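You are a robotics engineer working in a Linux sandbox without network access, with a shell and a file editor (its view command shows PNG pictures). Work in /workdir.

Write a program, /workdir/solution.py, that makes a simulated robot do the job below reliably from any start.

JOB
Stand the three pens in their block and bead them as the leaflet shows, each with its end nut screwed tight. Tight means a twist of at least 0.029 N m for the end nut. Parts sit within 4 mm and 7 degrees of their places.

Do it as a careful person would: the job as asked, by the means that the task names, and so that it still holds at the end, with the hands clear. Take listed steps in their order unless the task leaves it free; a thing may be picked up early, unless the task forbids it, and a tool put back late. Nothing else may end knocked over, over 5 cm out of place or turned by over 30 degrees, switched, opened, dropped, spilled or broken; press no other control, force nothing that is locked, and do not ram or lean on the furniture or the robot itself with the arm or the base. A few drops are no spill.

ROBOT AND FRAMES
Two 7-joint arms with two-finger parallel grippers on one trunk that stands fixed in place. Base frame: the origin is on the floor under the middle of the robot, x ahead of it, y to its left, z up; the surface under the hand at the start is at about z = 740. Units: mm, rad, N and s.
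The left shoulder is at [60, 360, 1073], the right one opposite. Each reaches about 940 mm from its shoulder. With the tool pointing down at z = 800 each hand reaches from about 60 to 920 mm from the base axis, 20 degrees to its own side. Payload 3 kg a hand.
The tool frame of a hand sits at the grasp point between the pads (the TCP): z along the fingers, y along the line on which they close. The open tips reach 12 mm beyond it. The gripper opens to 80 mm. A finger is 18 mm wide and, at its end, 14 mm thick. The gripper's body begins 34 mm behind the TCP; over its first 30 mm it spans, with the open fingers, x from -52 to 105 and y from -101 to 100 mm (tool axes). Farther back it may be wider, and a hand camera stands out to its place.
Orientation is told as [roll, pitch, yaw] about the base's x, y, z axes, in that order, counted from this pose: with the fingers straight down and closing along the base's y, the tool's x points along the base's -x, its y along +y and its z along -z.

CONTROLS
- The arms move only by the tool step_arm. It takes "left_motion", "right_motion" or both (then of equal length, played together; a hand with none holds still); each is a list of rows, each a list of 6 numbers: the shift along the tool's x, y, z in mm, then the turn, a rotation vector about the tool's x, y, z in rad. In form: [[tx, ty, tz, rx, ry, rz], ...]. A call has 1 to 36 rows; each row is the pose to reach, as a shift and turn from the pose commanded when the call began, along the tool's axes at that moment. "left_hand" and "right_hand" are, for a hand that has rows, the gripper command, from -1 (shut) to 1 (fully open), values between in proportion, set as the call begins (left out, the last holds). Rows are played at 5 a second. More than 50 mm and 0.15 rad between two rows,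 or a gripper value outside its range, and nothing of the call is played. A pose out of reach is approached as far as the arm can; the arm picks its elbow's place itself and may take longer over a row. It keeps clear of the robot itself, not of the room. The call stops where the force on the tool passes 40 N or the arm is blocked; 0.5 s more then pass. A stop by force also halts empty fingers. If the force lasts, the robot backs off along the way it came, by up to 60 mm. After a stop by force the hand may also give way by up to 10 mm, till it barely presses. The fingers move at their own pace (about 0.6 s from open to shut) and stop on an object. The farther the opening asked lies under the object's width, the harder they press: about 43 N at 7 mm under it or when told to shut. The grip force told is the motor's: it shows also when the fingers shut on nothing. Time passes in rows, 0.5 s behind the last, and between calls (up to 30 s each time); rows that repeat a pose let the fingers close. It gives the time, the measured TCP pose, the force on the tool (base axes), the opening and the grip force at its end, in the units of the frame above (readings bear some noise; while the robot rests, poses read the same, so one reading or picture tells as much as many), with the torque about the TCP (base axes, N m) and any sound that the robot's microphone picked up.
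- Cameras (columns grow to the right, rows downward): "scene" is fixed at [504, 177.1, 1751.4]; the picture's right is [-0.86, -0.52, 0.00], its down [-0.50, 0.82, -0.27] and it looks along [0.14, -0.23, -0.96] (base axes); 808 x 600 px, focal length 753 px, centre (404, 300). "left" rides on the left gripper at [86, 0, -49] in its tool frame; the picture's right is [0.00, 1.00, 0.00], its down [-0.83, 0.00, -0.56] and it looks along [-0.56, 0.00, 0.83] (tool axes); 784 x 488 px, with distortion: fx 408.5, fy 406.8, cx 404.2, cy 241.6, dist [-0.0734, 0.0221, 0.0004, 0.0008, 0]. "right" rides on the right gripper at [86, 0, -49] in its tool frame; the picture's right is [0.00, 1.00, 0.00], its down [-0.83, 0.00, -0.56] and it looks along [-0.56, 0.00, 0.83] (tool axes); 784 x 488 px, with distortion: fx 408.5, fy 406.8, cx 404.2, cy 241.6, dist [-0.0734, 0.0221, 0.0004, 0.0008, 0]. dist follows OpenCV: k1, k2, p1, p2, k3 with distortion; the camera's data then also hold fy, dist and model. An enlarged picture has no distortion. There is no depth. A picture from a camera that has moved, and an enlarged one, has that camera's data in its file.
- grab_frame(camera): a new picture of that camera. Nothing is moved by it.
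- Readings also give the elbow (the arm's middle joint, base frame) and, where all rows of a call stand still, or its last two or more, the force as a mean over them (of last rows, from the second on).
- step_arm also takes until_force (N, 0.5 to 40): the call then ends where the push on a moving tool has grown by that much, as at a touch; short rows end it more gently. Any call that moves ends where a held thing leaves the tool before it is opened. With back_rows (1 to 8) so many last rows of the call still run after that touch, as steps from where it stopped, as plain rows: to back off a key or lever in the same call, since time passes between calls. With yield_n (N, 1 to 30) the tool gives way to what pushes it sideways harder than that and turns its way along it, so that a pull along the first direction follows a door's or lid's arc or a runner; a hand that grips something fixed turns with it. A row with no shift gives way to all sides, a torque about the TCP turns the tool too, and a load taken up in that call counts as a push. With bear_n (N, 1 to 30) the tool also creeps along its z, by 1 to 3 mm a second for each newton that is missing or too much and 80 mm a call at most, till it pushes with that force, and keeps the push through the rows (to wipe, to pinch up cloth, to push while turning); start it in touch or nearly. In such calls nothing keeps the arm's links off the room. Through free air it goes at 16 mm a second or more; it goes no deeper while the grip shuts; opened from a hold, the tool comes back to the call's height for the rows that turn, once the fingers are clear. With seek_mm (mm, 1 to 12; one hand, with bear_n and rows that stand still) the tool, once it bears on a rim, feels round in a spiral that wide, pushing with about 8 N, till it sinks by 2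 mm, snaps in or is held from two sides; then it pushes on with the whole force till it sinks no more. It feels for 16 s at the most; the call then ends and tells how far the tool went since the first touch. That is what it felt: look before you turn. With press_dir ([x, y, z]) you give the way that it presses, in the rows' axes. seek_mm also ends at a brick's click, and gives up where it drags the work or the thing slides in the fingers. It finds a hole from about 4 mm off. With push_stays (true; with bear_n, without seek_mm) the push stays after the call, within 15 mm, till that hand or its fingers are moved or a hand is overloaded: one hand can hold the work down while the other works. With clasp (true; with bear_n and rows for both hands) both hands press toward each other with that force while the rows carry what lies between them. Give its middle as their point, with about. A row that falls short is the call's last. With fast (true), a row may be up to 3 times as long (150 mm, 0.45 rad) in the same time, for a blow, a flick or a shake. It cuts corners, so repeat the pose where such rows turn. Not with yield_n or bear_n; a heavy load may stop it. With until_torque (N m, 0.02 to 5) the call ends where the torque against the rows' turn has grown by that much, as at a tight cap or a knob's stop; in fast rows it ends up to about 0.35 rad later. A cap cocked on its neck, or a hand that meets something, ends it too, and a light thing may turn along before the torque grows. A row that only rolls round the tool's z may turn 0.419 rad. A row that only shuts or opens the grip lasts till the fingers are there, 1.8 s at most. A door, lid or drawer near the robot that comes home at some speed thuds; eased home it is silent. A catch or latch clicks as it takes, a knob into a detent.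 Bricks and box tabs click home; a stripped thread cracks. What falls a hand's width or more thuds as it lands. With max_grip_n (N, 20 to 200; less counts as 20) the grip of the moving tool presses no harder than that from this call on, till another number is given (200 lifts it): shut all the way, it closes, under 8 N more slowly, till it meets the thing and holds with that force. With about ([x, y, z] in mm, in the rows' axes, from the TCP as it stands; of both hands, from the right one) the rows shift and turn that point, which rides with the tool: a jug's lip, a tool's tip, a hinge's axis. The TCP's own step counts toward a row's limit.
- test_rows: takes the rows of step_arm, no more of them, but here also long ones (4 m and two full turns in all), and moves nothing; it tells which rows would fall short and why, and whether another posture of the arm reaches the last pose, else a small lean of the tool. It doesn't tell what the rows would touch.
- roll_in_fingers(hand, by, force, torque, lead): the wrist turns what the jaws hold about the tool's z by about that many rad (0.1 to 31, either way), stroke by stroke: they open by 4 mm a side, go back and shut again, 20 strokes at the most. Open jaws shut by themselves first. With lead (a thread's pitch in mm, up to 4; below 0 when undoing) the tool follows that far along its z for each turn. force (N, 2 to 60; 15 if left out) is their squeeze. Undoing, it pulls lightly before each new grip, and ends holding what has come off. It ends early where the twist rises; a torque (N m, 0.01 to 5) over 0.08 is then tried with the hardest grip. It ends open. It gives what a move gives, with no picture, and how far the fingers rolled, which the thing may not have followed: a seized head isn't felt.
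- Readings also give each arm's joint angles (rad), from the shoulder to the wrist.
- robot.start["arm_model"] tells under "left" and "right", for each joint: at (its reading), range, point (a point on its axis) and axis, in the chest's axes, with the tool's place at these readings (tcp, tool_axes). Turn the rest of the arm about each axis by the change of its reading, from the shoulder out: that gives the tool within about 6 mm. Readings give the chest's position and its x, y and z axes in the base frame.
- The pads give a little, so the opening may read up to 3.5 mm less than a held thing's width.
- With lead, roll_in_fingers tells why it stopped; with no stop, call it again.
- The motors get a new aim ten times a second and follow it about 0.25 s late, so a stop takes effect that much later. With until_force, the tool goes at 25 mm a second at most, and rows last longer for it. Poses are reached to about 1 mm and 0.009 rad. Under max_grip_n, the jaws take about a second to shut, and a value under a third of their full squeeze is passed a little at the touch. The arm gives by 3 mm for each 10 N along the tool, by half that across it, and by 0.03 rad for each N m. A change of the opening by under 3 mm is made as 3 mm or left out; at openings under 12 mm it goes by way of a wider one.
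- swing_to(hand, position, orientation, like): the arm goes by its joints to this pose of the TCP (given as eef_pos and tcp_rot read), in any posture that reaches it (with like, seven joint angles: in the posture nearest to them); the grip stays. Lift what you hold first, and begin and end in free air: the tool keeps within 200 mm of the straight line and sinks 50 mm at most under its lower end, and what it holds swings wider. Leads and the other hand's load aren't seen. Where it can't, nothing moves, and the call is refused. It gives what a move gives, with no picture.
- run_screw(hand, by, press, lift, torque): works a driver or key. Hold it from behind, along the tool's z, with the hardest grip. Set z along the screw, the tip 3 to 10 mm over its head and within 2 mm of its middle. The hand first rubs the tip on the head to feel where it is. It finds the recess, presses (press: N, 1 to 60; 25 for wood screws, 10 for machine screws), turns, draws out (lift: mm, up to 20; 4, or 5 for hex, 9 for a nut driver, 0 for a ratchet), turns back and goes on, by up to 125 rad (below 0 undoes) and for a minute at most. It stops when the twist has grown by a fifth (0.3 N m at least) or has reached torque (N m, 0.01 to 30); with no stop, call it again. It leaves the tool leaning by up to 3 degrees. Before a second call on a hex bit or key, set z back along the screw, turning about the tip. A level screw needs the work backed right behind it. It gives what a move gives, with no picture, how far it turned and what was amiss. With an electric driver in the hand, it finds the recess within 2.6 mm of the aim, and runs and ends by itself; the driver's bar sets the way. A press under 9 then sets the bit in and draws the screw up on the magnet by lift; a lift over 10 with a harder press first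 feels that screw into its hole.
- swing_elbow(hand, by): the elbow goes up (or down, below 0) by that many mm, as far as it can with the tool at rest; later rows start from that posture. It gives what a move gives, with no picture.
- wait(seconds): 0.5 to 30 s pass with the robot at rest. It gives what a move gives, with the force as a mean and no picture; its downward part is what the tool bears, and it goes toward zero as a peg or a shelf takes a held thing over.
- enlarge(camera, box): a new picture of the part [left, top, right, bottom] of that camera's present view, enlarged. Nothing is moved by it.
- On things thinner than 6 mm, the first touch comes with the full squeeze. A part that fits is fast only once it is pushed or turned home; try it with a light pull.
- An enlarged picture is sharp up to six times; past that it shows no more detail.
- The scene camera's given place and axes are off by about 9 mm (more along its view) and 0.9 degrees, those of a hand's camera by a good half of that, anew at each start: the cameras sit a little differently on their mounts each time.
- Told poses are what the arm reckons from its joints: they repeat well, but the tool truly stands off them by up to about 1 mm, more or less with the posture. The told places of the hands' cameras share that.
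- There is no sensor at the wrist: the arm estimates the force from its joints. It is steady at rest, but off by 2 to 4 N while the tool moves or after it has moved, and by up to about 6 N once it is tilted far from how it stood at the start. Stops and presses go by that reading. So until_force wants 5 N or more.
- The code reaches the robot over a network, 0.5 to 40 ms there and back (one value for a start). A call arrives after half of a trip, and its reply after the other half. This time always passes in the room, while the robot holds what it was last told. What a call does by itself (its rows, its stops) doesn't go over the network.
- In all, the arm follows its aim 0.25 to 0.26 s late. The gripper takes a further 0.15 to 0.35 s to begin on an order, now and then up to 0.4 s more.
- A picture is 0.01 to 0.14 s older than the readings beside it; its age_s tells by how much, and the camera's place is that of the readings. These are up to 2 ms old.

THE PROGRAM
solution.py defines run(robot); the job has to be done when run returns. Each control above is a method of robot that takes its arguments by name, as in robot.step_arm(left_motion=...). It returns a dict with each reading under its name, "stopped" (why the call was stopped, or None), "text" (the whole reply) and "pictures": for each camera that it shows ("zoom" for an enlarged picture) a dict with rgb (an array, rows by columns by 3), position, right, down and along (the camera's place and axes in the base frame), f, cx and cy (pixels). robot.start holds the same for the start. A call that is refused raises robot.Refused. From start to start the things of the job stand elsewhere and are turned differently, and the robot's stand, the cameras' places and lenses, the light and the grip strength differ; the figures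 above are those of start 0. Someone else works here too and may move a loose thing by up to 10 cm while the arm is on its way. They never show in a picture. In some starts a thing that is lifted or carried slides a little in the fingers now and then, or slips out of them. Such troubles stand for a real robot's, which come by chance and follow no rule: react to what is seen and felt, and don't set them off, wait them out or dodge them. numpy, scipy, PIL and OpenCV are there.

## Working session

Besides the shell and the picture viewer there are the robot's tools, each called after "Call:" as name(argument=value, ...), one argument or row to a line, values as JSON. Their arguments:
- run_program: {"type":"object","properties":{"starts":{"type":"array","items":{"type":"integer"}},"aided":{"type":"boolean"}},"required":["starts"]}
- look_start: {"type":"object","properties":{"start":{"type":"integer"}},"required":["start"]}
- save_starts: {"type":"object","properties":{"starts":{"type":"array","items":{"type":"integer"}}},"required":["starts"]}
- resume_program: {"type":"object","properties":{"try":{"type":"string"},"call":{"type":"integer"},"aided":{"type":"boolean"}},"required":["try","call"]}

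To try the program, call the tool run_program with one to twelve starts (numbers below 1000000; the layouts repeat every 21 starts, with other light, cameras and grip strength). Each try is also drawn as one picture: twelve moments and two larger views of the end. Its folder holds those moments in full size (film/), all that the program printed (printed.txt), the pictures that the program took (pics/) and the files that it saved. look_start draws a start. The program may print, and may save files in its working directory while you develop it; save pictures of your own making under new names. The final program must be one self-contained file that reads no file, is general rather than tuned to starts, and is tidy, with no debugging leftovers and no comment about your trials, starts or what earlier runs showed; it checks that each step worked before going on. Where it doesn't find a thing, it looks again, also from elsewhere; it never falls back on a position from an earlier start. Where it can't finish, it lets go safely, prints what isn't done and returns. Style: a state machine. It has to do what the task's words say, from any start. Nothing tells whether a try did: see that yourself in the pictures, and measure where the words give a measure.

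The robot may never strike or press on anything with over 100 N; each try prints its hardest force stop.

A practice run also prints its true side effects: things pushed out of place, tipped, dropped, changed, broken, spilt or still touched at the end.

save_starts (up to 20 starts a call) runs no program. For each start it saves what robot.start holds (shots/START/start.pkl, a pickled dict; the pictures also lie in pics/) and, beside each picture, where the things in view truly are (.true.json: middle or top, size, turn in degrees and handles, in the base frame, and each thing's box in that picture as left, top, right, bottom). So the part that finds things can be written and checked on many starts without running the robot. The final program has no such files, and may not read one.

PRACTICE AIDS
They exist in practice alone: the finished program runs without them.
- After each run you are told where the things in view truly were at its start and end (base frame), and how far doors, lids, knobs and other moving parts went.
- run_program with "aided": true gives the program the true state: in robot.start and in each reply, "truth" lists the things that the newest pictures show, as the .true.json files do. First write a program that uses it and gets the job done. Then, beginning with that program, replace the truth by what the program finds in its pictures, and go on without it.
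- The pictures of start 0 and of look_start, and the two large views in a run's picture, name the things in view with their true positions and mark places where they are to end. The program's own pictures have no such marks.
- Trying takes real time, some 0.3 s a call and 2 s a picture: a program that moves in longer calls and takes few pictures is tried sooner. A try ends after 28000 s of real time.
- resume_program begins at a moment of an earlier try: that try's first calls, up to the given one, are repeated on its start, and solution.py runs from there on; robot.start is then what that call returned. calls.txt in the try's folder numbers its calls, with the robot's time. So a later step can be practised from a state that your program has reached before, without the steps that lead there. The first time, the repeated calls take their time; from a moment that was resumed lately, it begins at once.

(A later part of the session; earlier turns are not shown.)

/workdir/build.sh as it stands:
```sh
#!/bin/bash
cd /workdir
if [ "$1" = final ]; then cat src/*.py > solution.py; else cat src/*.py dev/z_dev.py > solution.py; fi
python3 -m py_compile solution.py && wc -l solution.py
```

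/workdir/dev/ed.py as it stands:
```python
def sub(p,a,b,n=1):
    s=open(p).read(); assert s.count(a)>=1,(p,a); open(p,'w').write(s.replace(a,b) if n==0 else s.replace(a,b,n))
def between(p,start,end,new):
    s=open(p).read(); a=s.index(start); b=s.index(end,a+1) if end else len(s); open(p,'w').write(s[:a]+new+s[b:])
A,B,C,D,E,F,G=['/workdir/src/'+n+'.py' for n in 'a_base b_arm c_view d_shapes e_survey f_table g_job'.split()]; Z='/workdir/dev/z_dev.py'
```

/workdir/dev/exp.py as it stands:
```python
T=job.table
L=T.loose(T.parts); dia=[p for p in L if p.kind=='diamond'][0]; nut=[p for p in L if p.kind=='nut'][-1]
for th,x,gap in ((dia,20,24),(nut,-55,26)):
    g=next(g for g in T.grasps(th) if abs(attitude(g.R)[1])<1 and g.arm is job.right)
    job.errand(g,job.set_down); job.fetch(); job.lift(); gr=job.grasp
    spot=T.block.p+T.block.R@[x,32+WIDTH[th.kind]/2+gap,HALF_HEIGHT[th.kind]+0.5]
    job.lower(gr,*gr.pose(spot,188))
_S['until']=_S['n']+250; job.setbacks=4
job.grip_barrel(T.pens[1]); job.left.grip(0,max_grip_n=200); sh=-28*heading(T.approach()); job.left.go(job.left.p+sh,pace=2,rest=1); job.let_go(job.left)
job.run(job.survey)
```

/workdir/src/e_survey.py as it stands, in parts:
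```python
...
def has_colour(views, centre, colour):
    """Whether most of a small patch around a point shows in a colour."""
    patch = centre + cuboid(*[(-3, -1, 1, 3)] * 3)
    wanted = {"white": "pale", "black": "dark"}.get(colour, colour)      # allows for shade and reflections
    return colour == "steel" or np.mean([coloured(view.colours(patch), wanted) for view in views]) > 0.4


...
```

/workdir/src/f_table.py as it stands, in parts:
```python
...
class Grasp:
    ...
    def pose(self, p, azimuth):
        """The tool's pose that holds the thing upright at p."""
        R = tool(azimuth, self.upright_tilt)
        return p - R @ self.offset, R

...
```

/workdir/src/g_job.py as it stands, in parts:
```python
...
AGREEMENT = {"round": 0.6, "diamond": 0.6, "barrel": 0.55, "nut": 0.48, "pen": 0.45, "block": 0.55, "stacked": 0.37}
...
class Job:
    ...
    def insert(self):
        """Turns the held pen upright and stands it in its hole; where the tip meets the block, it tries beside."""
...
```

```bash
cd /workdir; cat src/g_job.py
```

```text
# ----------------------------------------------------------------------------------------- the state machine

SURVEYS = ((640, 0, 10), (730, 50, 25), (560, -40, 0), (680, -20, 18))     # x, sideways shift and tilt of the hand
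CALIBRATION = ((180, 0, 290, 110), (180, 0, 290, -110), (180, 25, 240, 0), (180, -20, 250, 0), (240, 0, 250, 60),
               (120, 0, 250, -60), (70, 10, 250, 50), (20, 30, 250, -50), (-70, 10, 250, 0))    # see calibrate
WOOD_TINT = np.array([1.0, 0.0, -1.0])
LEAFLET_SLOPE, LEAFLET_HEIGHT = 2.0, 220.0
AGREEMENT = {"round": 0.6, "diamond": 0.6, "barrel": 0.55, "nut": 0.48, "pen": 0.45, "block": 0.55, "stacked": 0.37}
MOST_SETBACKS, MOST_MOVES, MOST_LEEWAY = 20, 10, 9
STROKE, STROKES, STROKE_START, PITCH, TWIST = 4.8, 7, -3.35, 0.35, 0.05


class Job:
    """Each state is a method that does one step, checks it and returns the next state."""

    def __init__(self, robot):
        self.robot = robot
        self.left, self.right = self.arms = Arm(robot, "left"), Arm(robot, "right")
        self.table = Table(*self.arms)
        self.overview = []                          # the pictures of the latest survey
        self.grasp, self.purpose = None, None       # what is being fetched, and the state that it is for
        self.board_seen = 0.0                       # how well the board showed before a part was taken off it
        self.setbacks, self.misses = 0, 0

    def run(self, state):
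        while state:
            try:
                state = state()
            except (Setback, self.robot.Refused) as trouble:
                print(f"Setback in {state.__name__}: {trouble}")
                self.setbacks += 1
                state = self.recover if self.setbacks <= MOST_SETBACKS else self.finish

    # ------------------------------------------------------------------------------------------ looking

    def use(self, arm):
        """Gets the other arm out of the way."""
        self.table.other(arm).park()
        return arm

    def study(self, points, distance, margin, tilts=(0, 15, -12), azimuths=None):
        """Two close pictures of some points."""
        arm, p, R = self.table.vantage(np.atleast_2d(points).mean(axis=0), distance, tilts, azimuths)
        self.use(arm).travel(p - WIDE_BASE * R[:, 1], R)
        return arm.stereo(p, R, WIDE_BASE, points, margin)

    def fit_block(self, views):
        block = self.table.block
        turns = [turn(UP * angle) @ block.R for angle in sorted(np.arange(-0.1, 0.11, 0.025), key=abs)]
        p, R, agreement = locate(SHAPES["block"], views, block.p, turns, (12, 12, 0), [3, 3, 3, 0, 0, 0.05])
        if agreement < AGREEMENT["block"]:
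            raise Setback("the block is not where it was")
        block.p, block.R = p, R

    def measure_block(self):
        """Finds the block's exact pose and, while it is empty, which side has the label."""
        block, approach = self.table.block, self.table.approach()
        corners = block.p + SHAPES["block"].corners @ block.R.T
        views = self.study(corners, 290, 20, (0, -12, 10), (approach + 180, approach))
        self.fit_block(views)
        if not any(pen.placed for pen in self.table.pens):
            facing = np.sign((views[0].eye - block.p) @ block.R[:, 1])
            side = block.p + cuboid(range(-40, 41, 4), (32 * facing,), range(16, 31, 2)) @ block.R.T
            labelled = np.mean([coloured(view.colours(side), "pale") for view in views]) > 0.25
            if labelled == (facing > 0):
                block.R = turn(UP * np.pi) @ block.R

    def identify_parts(self, spot, wanted, sightings):
        """Looks closely at a spot for one of some parts of a colour, and shares out all sightings among them anew."""
        try:
            views = self.study(spot, 270, 26)
        except OutOfSight:
            return
        sightings.append({})
        known = [part.p for part in self.table.loose(self.table.parts) if part.colour == wanted[0].colour]
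        for kind in {part.kind for part in wanted}:
            p, R, agreement = recognise(kind, views, spot)
            hovers = (SHAPES[kind].solids[0] @ R[2]).min() + p[2] - self.table.floor_under(p) > 9
            new = not hovers and all(norm(p - place) > 8 for place in known)
            if agreement > AGREEMENT[kind] and has_colour(views, p, wanted[0].colour) and new:
                sightings[-1][kind] = (self.find_hole(views, p, R) if kind == "round" else (p, R)) + (agreement,)
        nothing = (None, np.eye(3), 0.0)
        choices = [[sighting.get(part.kind, nothing) for part, sighting in zip(wanted, order)]
                   for order in itertools.permutations(sightings + [{}] * len(wanted), len(wanted))]
        for part, pose in zip(wanted, max(choices, key=lambda poses: sum(pose[2] for pose in poses))):
            part.p, part.R = pose[:2]

    def search(self, parts, share_of, radius):
        """Keeps those parts that still show at their places, and looks closely at the other spots for the rest."""
        table, tasks = self.table, []
        for colour in sorted({part.colour for part in parts}):
            alike, share = [part for part in parts if part.colour == colour], share_of(colour) * table.free
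            for part in table.loose(alike):
                off = norm(GRID - part.p[:2])
                if any(off[cell_of(spot)] < 10 for spot in find_spots(share * (off < 30), radius, 0.2)):
                    share = share * (off > radius + 4)
                else:
                    part.p = None
            wanted, sightings = [part for part in alike if part.p is None], []
            tasks += [(max(rank + 1 - len(wanted), 0), -spot[1], spot, wanted, sightings)
                      for rank, spot in enumerate(find_spots(share, radius, 0.2))]
        for _, _, spot, wanted, sightings in sorted(tasks, key=lambda task: task[:2]):
            known = [part.p[:2] for part in table.loose(parts)]
            if any(part.p is None for part in wanted) and all(norm(spot - place) > radius + 6 for place in known):
                self.identify_parts(at_height(spot, TABLE + 13), wanted, sightings)
        for part in table.loose(parts):
            table.free &= norm(GRID - part.p[:2]) > 15

    def find_hole(self, views, p, R):
        """The pose of a round bead, which is looked at from other sides till its hole is in plain view."""
        for turned in (0, 90, 45):
            if max(abs(unit(view.eye - p) @ R[:, 2]) for view in views) > 0.55:
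                break
            try:
                sides = azimuth_of(R[:, 2]) + turned + np.r_[0, 30, -30, 180, 150, -150]
                views = self.study(p, 230, 22, azimuths=list(sides))
            except OutOfSight:
                continue
            p, R, _ = recognise("round", views, p)
        return p, R

    def identify_pen(self, pen, centre, azimuth):
        """Looks closely at a pen whose barrel is about at a place, either way round; once handled, it may slope."""
        sides = 180 + wrapped(2 * azimuth) / 2 + np.r_[0, 180, 35, -35, 145, -145, 90, -90]    # best along the pen
        try:
            views = self.study(centre + np.outer((-105, 105), heading(azimuth)), 290, 15, azimuths=list(sides))
        except OutOfSight:
            return
        found, propped = [], pen.moves > 0 or self.misses > 0
        slopes, rise = (sorted(np.arange(-4, 5) * 0.12, key=abs), 10) if propped else ([0], 0)
        for way in (azimuth, azimuth + 180):
            turns = [pointing(heading(way + off) + slope * UP) for slope in slopes for off in (0, -2, 2, -4, 4, -7, 7)]
            found.append(locate(SHAPES["pen"], views, centre + rise * UP - 50 * heading(way), turns,
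                                (13 + rise / 2, 13 + rise / 2, 8 + rise), [3, 3, 4, 0.05, 0.05, 0.05]))
        p, R, agreement = max(found, key=lambda pose: pose[2])
        if agreement > AGREEMENT["pen"] and has_colour(views, p + 45 * R[:, 2], pen.colour):
            pen.p, pen.R = p, R

    def sight(self, pen, views, count, pieces):
        """Measures a standing pen by its topmost pieces and the hole that it leans in. Returns whether they show."""
        seat = self.table.seat(pen)
        p, R, agreement = locate(pen.shape(count, pieces), views, seat, LEANS, (7, 7, 2), [1, 1, 1, 0.015, 0.015, 0])
        if agreement > AGREEMENT["pen"]:
            top = p + PEN_LENGTH * R[:, 2]
            pen.R = pointing(unit(top - seat - HOLE_DEPTH * UP))
            pen.p = top - PEN_LENGTH * pen.axis
        return agreement > AGREEMENT["pen"]

    def shows_on(self, pen, layer, views):
        """Whether a pen's bead or nut shows in its place."""
        part, place = pen.parts[layer], pen.point(SEATS[layer])
        p, _, agreement = locate(SHAPES[part.kind], views, place, [pen.R], (4, 4, 3), [2, 2, 2, 0, 0, 0])
        return agreement > AGREEMENT["stacked"] and has_colour(views, p, part.colour)

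    def review(self, pen):
        """Looks from the side whether a pen stands in its hole and which of its parts are on it."""
        seat, approach = self.table.seat(pen), self.table.approach()
        views = self.study(seat + np.outer((45, 165), UP), 210, 15, (-25, -12),
                           [approach + turned for turned in (180, 215, 145, 0, 35, -35)])
        believed = sum(part.placed for part in pen.parts)
        counts = sorted(range(5), key=lambda count: abs(count - believed - 0.1))
        pen.placed = has_colour(views, seat + 66 * UP, pen.colour) and any(self.sight(pen, views, n, 5) for n in counts)
        for layer, part in enumerate(pen.parts):
            part.placed = pen.placed and self.shows_on(pen, layer, views)
        pen.tight &= pen.parts[3].placed

    def agreement_of(self, thing, arm):
        """How well the block or the board shows in its place."""
        return match(SHAPES[thing.kind], [arm.look()], thing.p, [thing.R], (3, 3, 0), 1.0)[2]

    def in_hand(self, grasp):
        """How far the held thing seems to have slid in the tool frame, its axes there, and the agreement."""
        arm, shape = grasp.arm, grasp.shape
        p, R = grasp.place + arm.R @ grasp.bias, arm.R @ grasp.axes
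        views = [arm.look(p + shape.corners @ R.T, 8)]
        spread = [2, 2, 2.6] if grasp.thing.kind == "pen" else [0.3, 0.3, 2.6]
        q, Q, agreement = locate(shape, views, p, [R], (0, 0, 7), np.r_[spread, 0.15 * np.abs(arm.R[:, 1])])
        return (q - p + (Q - R) @ shape.middle) @ arm.R, arm.R.T @ Q, agreement

    def check_hold(self, grasp):
        """Makes sure that the thing is still in the fingers, and notes where it has slid to."""
        self.check_width(grasp.arm, grasp.thing, grasp.width)
        if grasp.shape:
            slid, axes, agreement = self.in_hand(grasp)
            if agreement < AGREEMENT[grasp.thing.kind] - 0.15:
                raise Setback(f"the {grasp.thing} does not sit well in the fingers")
            if norm(slid) > 1.0:
                grasp.offset = grasp.offset + slid
            if norm(axes[:, 2] - grasp.axes[:, 2]) > 0.04:
                grasp.offset, grasp.axes = grasp.offset + (grasp.axes - axes) @ grasp.shape.middle, axes

    def check_width(self, arm, thing, width):
        if not holds(arm, width):
            raise Setback(f"the {thing} is not between the fingers")

    # ------------------------------------------------------------------------------------------- moving

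    def carry(self, grasp, p, R):
        """Takes a held thing to above or below a pose, as low as the way allows, so that it could not fall far."""
        arm, balls = grasp.arm, self.table.obstacles(grasp.thing)
        rises, ceiling = ((15, np.inf), SWING_Z) if is_level(R) else ((15, 60, np.inf), SAFE_Z)
        levels = [min(arm.p[2] + rise, ceiling) for rise in rises]
        courses = arm.courses(p, R) if is_level(R) == is_level(arm.R) else ()
        way = next(filter(None, (low_way(arm, course, balls, levels) for course in courses)), None)
        if way is None:
            arm.travel(at_height(p, SAFE_Z), R)
        stride = 60 if grasp.thing.kind == "pen" else np.inf        # a pen that slides may be left hanging by its rod
        for goal in way or ():
            for place, axes in poses_between((arm.p, arm.R), goal, int(norm(goal[0] - arm.p) / stride) + 2):
                if not arm.is_at(place, axes):
                    arm.go(place, axes, pace=22)
                self.check_width(arm, grasp.thing, grasp.width)

    def lower(self, grasp, p, R):
        """Carries the held thing to a pose, lowers it till it touches and lets it go."""
        arm, thing = grasp.arm, grasp.thing
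        if not arm.is_at(at_height(p, arm.p[2]), R):
            self.carry(grasp, p, R)
        arm.go(p + 14 * UP, R, until_force=20)
        arm.move(p, R, until_force=7, pace=3)
        thing.p, thing.R = grasp.place, arm.R @ grasp.axes
        self.let_go(arm)

    def put_back(self, arm):
        """Returns what a hand still carries to the place that it was taken from."""
        grasp = arm.load
        if grasp:
            arm.play(np.zeros((3, 6)))
            if holds(arm, grasp.width):
                R = grasp.R if isinstance(grasp.thing, Part) else grasp.thing.R @ grasp.axes.T
                self.lower(grasp, grasp.thing.p - R @ grasp.offset, R)
            grasp.thing.p, arm.load = None, None

    def put_down(self, arm):
        """Lowers what a hand carries onto whatever lies under it."""
        if arm.load:
            arm.move(at_height(arm.p, TABLE + 12), until_force=7, pace=5)

    def grip_barrel(self, pen):
        """The left hand grips a standing pen's barrel from the side and sets it upright."""
        left, seat, (p, R) = self.left, self.table.seat(pen), self.table.holding_pose(pen)
        standby = p - STANDBY * R[:, 2] + 25 * UP
        if not is_level(left.R):
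            self.use(left).travel(standby - 30 * R[:, 1], R)
        left.grip(30)
        views = left.stereo(standby, R, 30, seat + np.outer((40, 160), UP))
        if not self.sight(pen, views, sum(part.placed for part in pen.parts), 5):
            raise Setback(f"the {pen} is not where it was")
        lean, pivot = pointing(pen.axis), pen.point(HOLE_DEPTH - 10)
        upright = pivot + p - seat - (HOLE_DEPTH - 10) * UP
        leaning = pivot + lean @ (upright - pivot)
        left.go(leaning - 40 * R[:, 2], lean @ R)
        left.go(leaning, lean @ R, pace=10)
        left.settle(leaning)
        left.grip(0, max_grip_n=25)
        self.check_width(left, pen, WIDTH["pen"])
        left.go(upright, R, pace=1, rest=1)

    def slide_block(self, arm, shift):
        """Shifts a hand that holds the block along the table, lets go and checks that the block has followed."""
        block, start, arm.load = self.table.block, arm.p, None
        arm.move(start + shift, pace=2.5, rest=1, until_force=25)
        block.p = block.p + at_height(arm.p - start, 0)
        self.let_go(arm)
        self.measure_block()

    def let_go(self, arm):
        """Opens the fingers and takes them clear of what they held."""
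< truncated lines 271-389 >
...     if grasp:
            return self.errand(grasp, self.set_down)
        if table.site[0] is not block.p:
            footprint = balls_of("block", *table.site)
            in_the_way = [part for part in parts if gap_on_table(part.balls(), footprint) < 5]
            return self.errand(self.first_to_move(in_the_way or [block]), self.set_down)
        pens = sorted(table.loose(table.from_the_right()), key=lambda pen: not any(table.grasps(pen)))
        if pens or parts:
            return self.errand_for(*pens, *parts)
        return self.check_all if all(pen.tight for pen in table.pens) else self.hold_pen

    def errand_for(self, thing, *others):
        """Sets out to bring a pen or part to its place or, where it can't be gripped for that, to make room."""
        table = self.table
        grasp = table.threading_grasp(thing) if isinstance(thing, Part) else next(table.grasps(thing), None)
        if grasp and isinstance(thing, Part):
            return self.errand(grasp, self.thread)
        if grasp:
            clearing = self.first_to_move(table.under_hand(grasp, *grasp.pose(table.seat(thing), table.approach())))
            return self.errand(clearing, self.set_down) if clearing else self.errand(grasp, self.insert)
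        grasp = self.first_to_move([thing] + [other for other in others if room_at(thing.anchor, other.balls()) < 38])
        if grasp is None and isinstance(thing, Part) and table.behind_block(thing):
            return self.draw_block
        if grasp is None and thing.leeway < MOST_LEEWAY:
            thing.leeway += 3
            return self.choose
        if grasp is None:
            thing.p = None                          # so that it is looked at afresh
        return self.errand(grasp, self.set_down)

    def first_to_move(self, things):
        """A grasp for the first of some things that can be put in a better place, or None."""
        grasps = (self.table.moving_grasp(thing) for thing in things if thing.moves < MOST_MOVES)
        return next(filter(None, grasps), None)

    def errand(self, grasp, purpose):
        if grasp is None:
            raise Setback("there is no way to take hold of the next thing")
        self.grasp, self.purpose = grasp, purpose
        return self.fetch

    def prise(self):
        """Tips a wedged bead off its peg by closing the fingers between the bead's top and the next peg."""
        bead = next(filter(self.table.wedged, self.table.loose(self.table.parts)))
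        if bead.moves >= MOST_MOVES:
            print(f"The {bead} stays stuck on the board.")
            return self.finish
        arm, p, R, span = self.table.prising(bead)
        bead.p, bead.moves = None, bead.moves + 1
        self.use(arm).grip(span + 9)
        arm.travel(p + 20 * UP, R)
        arm.settle(p + 20 * UP)
        if not arm.move(p - 8 * UP, R, until_force=8, pace=1.5) or arm.p[2] > p[2] + 3:
            raise Setback(f"the fingers did not get down beside the {bead}")
        for opening in span - np.array([6, 11, 15, 19, 23]):
            arm.play(np.tile([0, 0, 0.5, 0, 0, 0], (4, 1)), opening, max_grip_n=200)
            if opening < span - 10 and arm.width < opening + 2:
                break
        arm.move(arm.p + LIFT * UP, pace=8)
        self.let_go(arm)
        return self.survey

    def fetch(self):
        """Hovers over a thing, checks that it is still there, and grips it."""
        plan, arm, thing = self.grasp, self.grasp.arm, self.grasp.thing
        shape = SHAPES[thing.kind]
        self.use(arm).grip(plan.opening)
        arm.travel(plan.p + (150 if thing.kind == "block" else HOVER) * UP, plan.R)
        p, thing.p = thing.p, None
        if in_sight(p + thing.R @ shape.middle, arm.p, arm.R, self.table.obstacles()):
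            views = [arm.look(p + shape.corners @ thing.R.T, 8)]
            p, _, agreement = locate(shape, views, p, [thing.R], (4, 4, 0), [2, 2, 0.3, 0, 0, 0])
            if agreement < AGREEMENT[thing.kind] - 0.05:
                raise Setback(f"the {thing} is not where it was")
        goal = p - plan.R @ plan.offset
        arm.go(goal + LIFT * UP, plan.R, rest=1)
        on_board = isinstance(thing, Part) and self.table.floor_under(p) > TABLE
        self.board_seen = self.agreement_of(self.table.board, arm) if on_board else 0
        hindered = arm.move(goal, plan.R, until_force=10) and arm.p[2] > goal[2] + 2.5
        if not hindered:
            arm.settle(goal)
            arm.grip(0, max_grip_n=25 if isinstance(thing, Part) else 200)
        if hindered or not holds(arm, plan.width):
            arm.shunned += [(plan.p, plan.R)] * (thing.kind != "block")
            raise Setback(f"the fingers did not get hold of the {thing}")
        thing.p, thing.moves = p, thing.moves + 1
        self.grasp = arm.load = Grasp(arm, thing, arm.p, arm.R)
        self.grasp.offset[1] = 0
        return self.purpose if self.purpose == self.drag_block else self.lift

    def lift(self):
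        """Notes how the thing sits in the fingers, lifts it and checks that it alone has come up."""
        grasp, arm, thing = self.grasp, self.grasp.arm, self.grasp.thing
        if grasp.shape:
            slid, _, agreement = self.in_hand(grasp)
            if agreement > AGREEMENT[thing.kind] and thing.kind == "pen":
                grasp.offset += slid
            elif agreement > AGREEMENT[thing.kind] and norm(slid) < 3:
                grasp.bias = slid
        arm.go(grasp.p + LIFT * UP, pace=4 if self.board_seen else 15, rest=1)
        if self.board_seen > 0.3 and self.agreement_of(self.table.board, arm) < 0.7 * self.board_seen:
            raise Setback(f"the board comes up with the {thing}")
        self.check_hold(grasp)
        return self.purpose

    def set_down(self):
        """Sets the held thing down in a better place and looks how it has come to lie."""
        grasp, thing = self.grasp, self.grasp.thing
        pose = self.table.setting_down(grasp)
        if pose is None:
            raise Setback(f"there is no room for the {thing}")
        self.lower(grasp, *pose)
        if thing.kind == "block":
            thing.p, thing.R = at_height(thing.p, TABLE), turn(UP * np.radians(azimuth_of(thing.R[:, 0])))
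            self.measure_block()
        elif thing.kind == "pen":
            centre, thing.p = thing.point(50), None
            self.identify_pen(thing, at_height(centre, TABLE + 10), azimuth_of(thing.axis))
        else:
            spot, thing.p = thing.p, None
            self.identify_parts(spot, [thing], [])
        return self.survey if thing.p is None else self.choose

    def insert(self):
        """Turns the held pen upright and stands it in its hole; where the tip meets the block, it tries beside."""
        grasp, arm, pen, table = self.grasp, self.grasp.arm, self.grasp.thing, self.table
        approach = table.approach()
        for p, R in table.turning_poses(grasp):
            if arm.is_at(p, arm.R):
                arm.swing(p, R)
            else:
                self.carry(grasp, p, R)
                arm.go(p, R)
        p, R = grasp.pose(table.seat(pen) + (HOLE_DEPTH + 20) * UP - 25 * heading(approach), approach)
        self.carry(grasp, p, R)
        arm.go(p, R, rest=1)
        if self.agreement_of(table.block, arm) < AGREEMENT["block"] - 0.15:
            raise Setback("the block is not where it was")
        mouth = table.seat(pen) + HOLE_DEPTH * UP
        for shift in (0, 0, 5, -5):
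            self.check_hold(grasp)
            arm.go(*grasp.pose(mouth + 20 * UP, approach))
            p, R = grasp.pose(mouth + 4 * UP + shift * heading(approach), approach)
            arm.go(p, R)
            arm.settle(p)
            if arm.move(p - (4 + INSERT_DEPTH) * UP, R, until_force=7, pace=4) and grasp.place[2] < mouth[2] - 6:
                if arm.move(p - (4 + INSERT_DEPTH) * UP, R, until_force=6, pace=3):     # the barrel rests on the rim
                    arm.play(np.zeros((3, 6)), bear_n=9, seek_mm=2, press_dir=(-UP @ arm.R).tolist())
            if mouth[2] - grasp.place[2] > INSERT_DEPTH - 6:
                break
            arm.go(at_height(arm.p, p[2] + 16), pace=8, rest=1)
        else:
            raise Setback(f"the {pen} does not go into its hole")
        pen.p = None
        arm.grip(grasp.opening)
        arm.move(arm.p + 12 * UP)
        self.let_go(arm)
        views = arm.stereo(at_height(arm.p, mouth[2] + 66), arm.R, NARROW_BASE, None)
        self.fit_block(views)
        pen.placed = has_colour(views, table.seat(pen) + 63 * UP, pen.colour) and self.sight(pen, views, 0, 2)
        if not pen.placed:
            raise Setback(f"the {pen} does not stand in its hole")
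        print(f"The {pen} stands.")
        return self.choose

    def thread(self):
        """Takes the held bead or nut over its pen's rod, lowers it along the rod and lets it go."""
        grasp, arm, part = self.grasp, self.grasp.arm, self.grasp.thing
        pen, layer, half = part.pen, part.layer, HALF_HEIGHT[part.kind]
        for attempt in range(3):
            azimuth = self.table.threading_azimuth(grasp)
            if azimuth is None or abs(grasp.upright_tilt) > 45:
                return self.set_down
            p, R = grasp.viewing_pose(self.table.seat(pen), azimuth)
            self.carry(grasp, p - NARROW_BASE * R[:, 1], R)
            span = self.table.seat(pen) + np.outer((SEATS[layer] - 30, PEN_LENGTH), UP)
            if not self.sight(pen, arm.stereo(p, R, NARROW_BASE, span, 14), layer, 2):
                raise Setback(f"the rod of the {pen} is not where it was")
            self.check_hold(grasp)
            arm.go(*grasp.pose(pen.point(PEN_LENGTH + half + 14), azimuth))
            p, R = grasp.pose(pen.point(PEN_LENGTH + half + 3), azimuth)
            arm.go(p, R)
            arm.settle(p)
            end, _ = grasp.pose(pen.point(part.release), azimuth)
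            stopped = arm.move(end, R, until_force=7, pace=1.5 if part.kind == "nut" else 4)
            if not stopped or grasp.place[2] - pen.point(PEN_LENGTH)[2] < (7 if part.kind == "nut" else -5):
                break
            lowest = arm.p
            arm.go(lowest + 12 * UP, rest=1)
            if layer and not self.shows_on(pen, layer - 1, [arm.look(pen.point(SEATS[layer - 1]), 22)]):
                arm.go(lowest + UP, pace=3)         # the pen came along, so the part is on its rod after all
                break
            arm.go(p + 15 * UP)
        else:
            raise Setback(f"the {part} does not go onto the rod")
        part.p = None
        self.let_go(arm)
        part.placed = self.shows_on(pen, layer, [arm.look(pen.point(SEATS[layer]), 22)])
        if not part.placed:
            raise Setback(f"the {part} does not show on the {pen}")
        print(f"The {part} is on the {pen}.")
        return self.choose

    def drag_block(self):
        """Slides the empty block, held by an end, to where a hand can lift it."""
        shift = self.table.dragging(self.grasp)
        if shift is None:
            raise Setback("there is no room for the block")
        self.slide_block(self.grasp.arm, shift)
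        return self.survey

    def draw_block(self):
        """Draws the block by its middle pen toward the robot, away from a part that no hand can get at."""
        self.grip_barrel(self.table.pens[1])
        self.left.grip(0, max_grip_n=200)           # in a light grip the block would tip instead of sliding
        self.slide_block(self.left, -DRAW * heading(self.table.approach()))
        return self.survey

    def hold_pen(self):
        """The left hand holds the next pen whose nut is loose."""
        self.grip_barrel(self.table.next_to_tighten())
        return self.tighten

    def tighten(self):
        """The right hand runs the nut down in long strokes, then turns it till the twist is reached."""
        pen, right = self.table.next_to_tighten(), self.right
        nut = self.table.seat(pen) + SEATS[3] * UP
        R = tool(azimuth_of(nut - right.shoulder))
        p = nut + 46 * UP + 25 * R[:, 1]
        right.grip(22)
        right.travel(p + NARROW_BASE * R[:, 1], R)
        nut, _, agreement = locate(SHAPES["nut"], right.stereo(p, R, -NARROW_BASE, nut, 20), nut, [np.eye(3)],
                                   (7, 7, 3), [2, 2, 1.5, 0, 0, 0])
        if agreement < AGREEMENT["nut"] - 0.05:
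            raise Setback(f"the nut does not show on the {pen}")
        right.go(nut + 40 * UP, R)
        right.roll(STROKE_START - right.joints[6])
        level = tool(attitude(right.R)[0])
        right.go(nut + 6.5 * UP, level, pace=10)
        right.settle(nut + 6.5 * UP)
        for stroke in range(STROKES):
            right.grip(0, max_grip_n=20)
            self.check_width(right, pen.parts[3], WIDTH["nut"])
            if stroke == 0:
                right.play([[0, 0, 1, 0, 0, 0]])
            right.roll(STROKE)
            right.grip(22)
            right.roll(-STROKE if stroke < STROKES - 1 else -STROKE / 2)
        for _ in range(8):
            reply = right.read(self.robot.roll_in_fingers(hand="right", by=6.3, force=15, torque=TWIST, lead=PITCH))
            if "twist" in (reply["stopped"] or "") and reply["fingers rolled"] < 0.5:
                break
        else:
            raise Setback(f"the nut on the {pen} does not get tight")
        pen.tight = True
        print(f"The nut on the {pen} is tight.")
        right.go(at_height(right.p, SWING_Z - 20))
        self.let_go(self.left)
        return self.choose

    def check_all(self):
        """Looks at each pen once more."""
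        for pen in self.table.pens:
            self.review(pen)
        if not all(part.placed for part in self.table.parts):
            raise Setback("not all of the parts show on the pens")
        return self.finish

    def recover(self):
        """Frees the hands and has the table surveyed again."""
        for arm in (self.right, self.left):
            self.put_back(arm)
            self.let_go(arm)
            arm.park()
        return self.survey

    def finish(self):
        """Takes the hands clear and tells what is not done."""
        steps = (self.put_back, self.put_down, self.let_go, Arm.park)
        for arm, step in itertools.product((self.right, self.left), steps):
            try:
                step(arm)
            except (Setback, self.robot.Refused) as trouble:
                print(f"While leaving: {trouble}")
        undone = []
        for pen in self.table.pens:
            lacking = ", ".join(str(part) for part in pen.parts if not part.placed)
            if not pen.placed or lacking or not pen.tight:
                fault = "does not stand" if not pen.placed else f"lacks its {lacking}" if lacking else "has a loose nut"
                undone.append(f"the {pen} {fault}")
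        print("Not done: " + "; ".join(undone) if undone else "The three pens are beaded and their nuts are tight.")


def run(robot):
    job = Job(robot)
    job.run(job.survey)
```

```bash
cd /workdir; sed -n 269,392p src/g_job.py; python3 - <<'E'
import sys
sys.path.insert(0,'dev')
from ed import *
sub(G,'''        p, R, agreement = max(found, key=lambda pose: pose[2])
        if agreement > AGREEMENT["pen"] and has_colour(views, p + 45 * R[:, 2], pen.colour):
            pen.p, pen.R = p, R
''','''        for p, R, agreement in sorted(found, key=lambda pose: pose[2]):
            if agreement > AGREEMENT["pen"] and has_colour(views, p + 45 * R[:, 2], pen.colour):
                pen.p, pen.R = p, R
''')
E
echo "/workdir/runs/060_start156/states/426_survey.pkl 700" > dev/resume.txt; ./build.sh; ls runs/060_start156/states | tr '\n' ' '
```

```text
    def let_go(self, arm):
        """Opens the fingers and takes them clear of what they held."""
        opening = arm.load.opening if arm.load else min(arm.width + 14, 80)
        arm.load = None
        arm.grip(opening)
        if is_level(arm.R):
            arm.move(arm.p - STANDBY * heading(attitude(arm.R)[0]), pace=20)
        elif arm.p[2] < SAFE_Z:
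            arm.move(at_height(arm.p, SAFE_Z + 5), rest=1)

    # ------------------------------------------------------------------------------------------- states

    def survey(self):
        """Pictures of the whole table; after a miss, from other places."""
        x, shift, tilt = SURVEYS[self.misses % len(SURVEYS)]
        self.overview = []
        for arm in (self.right, self.left):
            self.use(arm).grip(80)
            views = []
            for y in (380, 220, 60):
                arm.travel(arm.aloft(np.array([x, arm.sign * (y + shift), 1060.0]), tool(180, tilt)), tool(180, tilt))
                views.append(arm.look())
            arm.gains = balance(views)
            self.overview += views
        return self.find_fixtures

    def find_fixtures(self):
        """Finds the table's top, the leaflet, the block, the board and the cradle."""
        table, level = self.table, Chart(self.overview, TABLE + 4)
        top = main_hull(level.share("table") > 0.5, 14)
        table.inside = depth_in(top)
        paper = main_hull(top & (level.share("pale") - level.share("table") > 0.4), 14)
        behind = CELL * np.cumsum(np.cumsum(paper, axis=0) > 0, axis=0)
        slope = np.dstack([GRID, TABLE + LEAFLET_SLOPE * behind, np.full_like(behind, 6)])[::3, ::6]
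        table.leaflet = slope[(slope[..., 2] > TABLE) & (slope[..., 2] < TABLE + LEAFLET_HEIGHT)]
        table.free = top & (depth_in(behind == 0) > 14)
        dark, light = Chart(self.overview, TABLE + 32).share("dark wood"), level.share("light wood")
        free = table.free.copy()
        for thing, share, size in ((table.block, dark, BLOCK_SIZE), (table.board, light, BOARD_SIZE),
                                   (table.cradle, light, CRADLE_SIZE)):
            centre, azimuth, score = find_bar(share * free, *size[:2], 20)
            azimuth = azimuth_of(thing.R[:, 0]) + wrapped(2 * (azimuth - azimuth_of(thing.R[:, 0]))) / 2
            thing.p, thing.R = at_height(centre, TABLE) if score > 0.3 else None, turn(UP * np.radians(azimuth))
            free &= ~thing.covers(GRID, size + 20)
        if table.block.p is None or table.board.p is None:
            return self.miss("the block or the board")
        return self.find_pens if self.left.calibrated and self.right.calibrated else self.calibrate

    def calibrate(self):
        """Finds how each camera sits on its hand, from pictures all around the block or the board."""
        for arm, thing in ((self.left, self.table.block), (self.right, self.table.board)):
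            shape, views = SHAPES[thing.kind], []
            centre = thing.p + shape.middle
            for turned, tilt, distance, shift in CALIBRATION * (not arm.calibrated):
                R = tool(azimuth_of(centre - arm.shoulder) + turned, tilt)
                p = arm.aim(centre, R, distance) + shift * R[:, 1]
                if fits(arm, p, R, 80, self.table.obstacles(), 20):
                    self.use(arm).travel(p, R)
                    views.append(arm.look())
            if views:
                share = fit(shape, views, thing.p, thing.R, [10, 10, 1.5, 0, 0, 0.1], (16, 12, 8, 5, 3, 2, 1.4, 1, 1),
                            WOOD_TINT, calibrate=True)[2]
                arm.calibrated = share > 0.66 - 0.06 * min(self.setbacks, 3)    # a soft lens never agrees well
            if not arm.calibrated:
                arm.mount = np.zeros(7)
                raise Setback(f"the pictures of the {thing} do not agree")
        return self.find_fixtures

    def find_pens(self):
        """Measures the board, the cradle and the block, and finds the pens."""
        table, chart = self.table, Chart(self.overview, TABLE + 14)
        for tray in table.loose([table.board, table.cradle]):
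            tray.p, tray.R, _ = fit(SHAPES[tray.kind], self.overview, tray.p, tray.R, [5, 5, 0, 0, 0, 0.1],
                                    (8, 5, 3, 2), WOOD_TINT)
        self.measure_block()
        table.free &= (table.inside > 10) & ~table.block.covers(GRID, BLOCK_SIZE + 10)
        for pen in table.pens:
            if pen.moves:
                self.review(pen)
            if not pen.placed:
                centre, azimuth, score = find_bar(chart.share(pen.colour) * table.free, 62, 11, 12)
                pen.p = None
                if score > 0.3:
                    self.identify_pen(pen, at_height(centre, TABLE + 14), azimuth)
                if pen.p is None:
                    return self.miss(f"the {pen}")
                table.free &= distance_to_line(GRID, pen.p[:2], pen.point(PEN_LENGTH)[:2]) > 12
        if not any(pen.moves for pen in table.pens) and sum(pen.axis for pen in table.pens) @ table.cradle.R[:, 1] < 0:
            table.cradle.R = turn(UP * np.pi) @ table.cradle.R
        return self.find_parts

    def find_parts(self):
        """Finds the beads by their colours, then the nuts and any bead in the shade as things that stand out."""
        chart, unplaced = Chart(self.overview, TABLE + 14), [part for part in self.table.parts if not part.placed]
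        beads, odd = [part for part in unplaced if part.kind != "nut"], chart.seen - chart.share("table", "wood")
        self.search(beads, chart.share, 8)
        self.search([part for part in unplaced if part.kind == "nut"], lambda colour: odd, 5)
        self.search([bead for bead in beads if bead.p is None], lambda colour: odd, 8)
        missing = [f"the {part}" for part in unplaced if part.p is None]
        if missing:
            return self.miss(", ".join(missing))
        self.misses = 0
        return self.choose

    def miss(self, what):
        print(f"Not found: {what}")
        self.misses += 1
        return self.survey if self.misses < 2 * len(SURVEYS) else self.finish

    def choose(self):
        """Picks the next step: first room is made, then the pens and their parts follow in the leaflet's order."""
        table, block, parts = self.table, self.table.block, self.table.loose(self.table.parts)
        table.site = (block.p, block.R) if any(pen.placed for pen in table.pens) else table.choose_site()
        if table.site is None:
            grasps = (grasp for grasp in table.grasps(block, spare=True) if table.dragging(grasp) is not None)
            return self.errand(next(grasps, None) if block.moves < MOST_MOVES else None, self.drag_block)
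        if any(map(table.wedged, parts)):
            return self.prise
        awkward = [part for part in parts if part.moves < MOST_MOVES and not table.threading_grasp(part, table.site)]
        grasp = self.first_to_move(awkward) or self.first_to_move(sum(map(table.blocking, awkward), []))
        if grasp:
            return self.errand(grasp, self.set_down)
        if table.site[0] is not block.p:
            footprint = balls_of("block", *table.site)
2076 solution.py
0_survey.pkl 192_choose.pkl 192_fetch.pkl 202_lift.pkl 205_set_down.pkl 216_choose.pkl 216_fetch.pkl 229_lift.pkl 232_set_down.pkl 243_choose.pkl 243_fetch.pkl 253_lift.pkl 256_set_down.pkl 267_choose.pkl 267_fetch.pkl 279_lift.pkl 283_set_down.pkl 295_choose.pkl 295_fetch.pkl 305_lift.pkl 309_set_down.pkl 320_choose.pkl 320_fetch.pkl 329_lift.pkl 332_set_down.pkl 345_choose.pkl 345_fetch.pkl 354_lift.pkl 355_set_down.pkl 367_choose.pkl 367_fetch.pkl 379_lift.pkl 382_set_down.pkl 395_choose.pkl 395_fetch.pkl 405_lift.pkl 408_insert.pkl 418_recover.pkl 426_survey.pkl 467_survey.pkl 510_survey.pkl 550_survey.pkl 592_survey.pkl 632_survey.pkl 675_survey.pkl 715_survey.pkl 757_finish.pkl 
```

Call:
resume_program(
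  try="runs/060_start156",
  call=426,
  aided=true,
)

```text
start 156: the program ran to its end; ended at 907 s after 301 calls; force stops 0; side effects: none; picture: runs/061_start156/film.png
truly, at the start (base frame, mm): pen block middle [757.0, 73.0, 763.0], turned -87.0 degrees; pink pen middle [682.0, 346.0, 759.0], turned -92.0 degrees; white round bead middle [728.0, -334.0, 750.0], turned 53.0 degrees; red diamond bead middle [689.0, -55.0, 750.0], turned 179.0 degrees; yellow round bead middle [675.0, 138.0, 750.0], turned 169.0 degrees; teal pen middle [680.0, 295.0, 759.0], turned -92.0 degrees; blue barrel bead middle [780.0, -350.0, 750.0], turned -86.0 degrees; white diamond bead middle [638.0, -64.0, 750.0], turned -47.0 degrees; green round bead middle [849.0, 98.0, 750.0], turned -74.0 degrees; black pen middle [684.0, 396.0, 759.0], turned -92.0 degrees; orange round bead middle [791.0, -196.0, 750.0], turned 142.0 degrees; purple barrel bead middle [584.0, 50.0, 750.0], turned -169.0 degrees; pink diamond bead middle [603.0, -269.0, 758.0], turned -27.0 degrees; end nut middle [664.0, -252.0, 756.0], turned -82.0 degrees; end nut middle [592.0, -160.0, 754.0], turned -135.0 degrees; end nut middle [736.0, -294.0, 754.0], turned -97.0 degrees
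truly, at the end (base frame, mm): pen block middle [672.0, 38.0, 763.0], turned -82.0 degrees; pink pen middle [662.0, 107.0, 822.0], turned -75.0 degrees; white round bead middle [728.0, -334.0, 750.0], turned 53.0 degrees; red diamond bead middle [767.0, -140.0, 750.0], turned 178.0 degrees; yellow round bead middle [666.0, 200.0, 750.0], turned 169.0 degrees; teal pen middle [672.0, 38.0, 822.0], turned -74.0 degrees; blue barrel bead middle [780.0, -350.0, 750.0], turned -86.0 degrees; white diamond bead middle [786.0, -260.0, 750.0], turned -47.0 degrees; green round bead middle [744.0, 99.0, 750.0], turned 167.0 degrees; black pen middle [682.0, -32.0, 822.0], turned 64.0 degrees; orange round bead middle [791.0, -196.0, 750.0], turned 142.0 degrees; purple barrel bead middle [725.0, 160.0, 750.0], turned 101.0 degrees; pink diamond bead middle [604.0, -269.0, 758.0], turned -27.0 degrees; end nut middle [665.0, -252.0, 756.0], turned -82.0 degrees; end nut middle [643.0, -377.0, 748.0], turned -57.0 degrees; end nut middle [704.0, -378.0, 748.0], turned -66.0 degrees
The teal pen stands.
Setback in insert: the left arm did not get to [777. 471. 799.]: stopped in row 4 (left hand): the held thing left the tool; the commanded pose is now the measured one
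The black pen stands.
The pink pen stands.
['n'] > _S['until']: raise RuntimeError('enough')
                                                  ^^^^^^^^^^^^^^^^^^^^^^^^^^^^
RuntimeError: enough
```

```bash
cd /workdir; rm -f dev/resume.txt; ./build.sh final; grep -nE "truth|pickle|open\(|np\.load|imread|imwrite|\.save|start ?[0-9]|trial|debug|TODO|earlier run|_S\[" solution.py; grep -nE "^import|^from" solution.py; awk 'length>120' solution.py | wc -l; python3 -m pyflakes solution.py 2>&1 | head; grep -n "print(" solution.py; sed -n 1,40p solution.py
```

```text
1965 solution.py
5:import copy
6:import itertools
8:import cv2
9:import numpy as np
10:from scipy.spatial.transform import Rotation
0
python3.13: No module named pyflakes
1313:                print(f"Setback in {state.__name__}: {trouble}")
1655:        print(f"Not found: {what}")
1715:            print(f"The {bead} stays stuck on the board.")
1832:        print(f"The {pen} stands.")
1870:        print(f"The {part} is on the {pen}.")
1925:        print(f"The nut on the {pen} is tight.")
1953:                print(f"While leaving: {trouble}")
1960:        print("Not done: " + "; ".join(undone) if undone else "The three pens are beaded and their nuts are tight.")
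"""Stands three pens in their block, beads them as the leaflet shows and screws their end nuts tight.

Lengths are in mm in the robot's base frame. Azimuths and tilts are in degrees, other angles in rad.
"""
import copy
import itertools

import cv2
import numpy as np
from scipy.spatial.transform import Rotation

UP = np.array([0.0, 0.0, 1.0])
TABLE = 740.0


class Setback(Exception):
    """A step did not work out; the state machine looks again and retries."""


class OutOfSight(Setback):
    """No hand can bring its camera to look at a place."""


# ---------------------------------------------------------------------------------------------- geometry

def norm(v):
    return np.linalg.norm(v, axis=-1)


def unit(v):
    return v / norm(v)[..., None]


def turn(vector):
    """Rotation matrix of a rotation vector."""
    return cv2.Rodrigues(np.asarray(vector, float))[0]


def turn_between(first, second):
    """Rotation vector from one orientation to another, in the axes of the first."""
```

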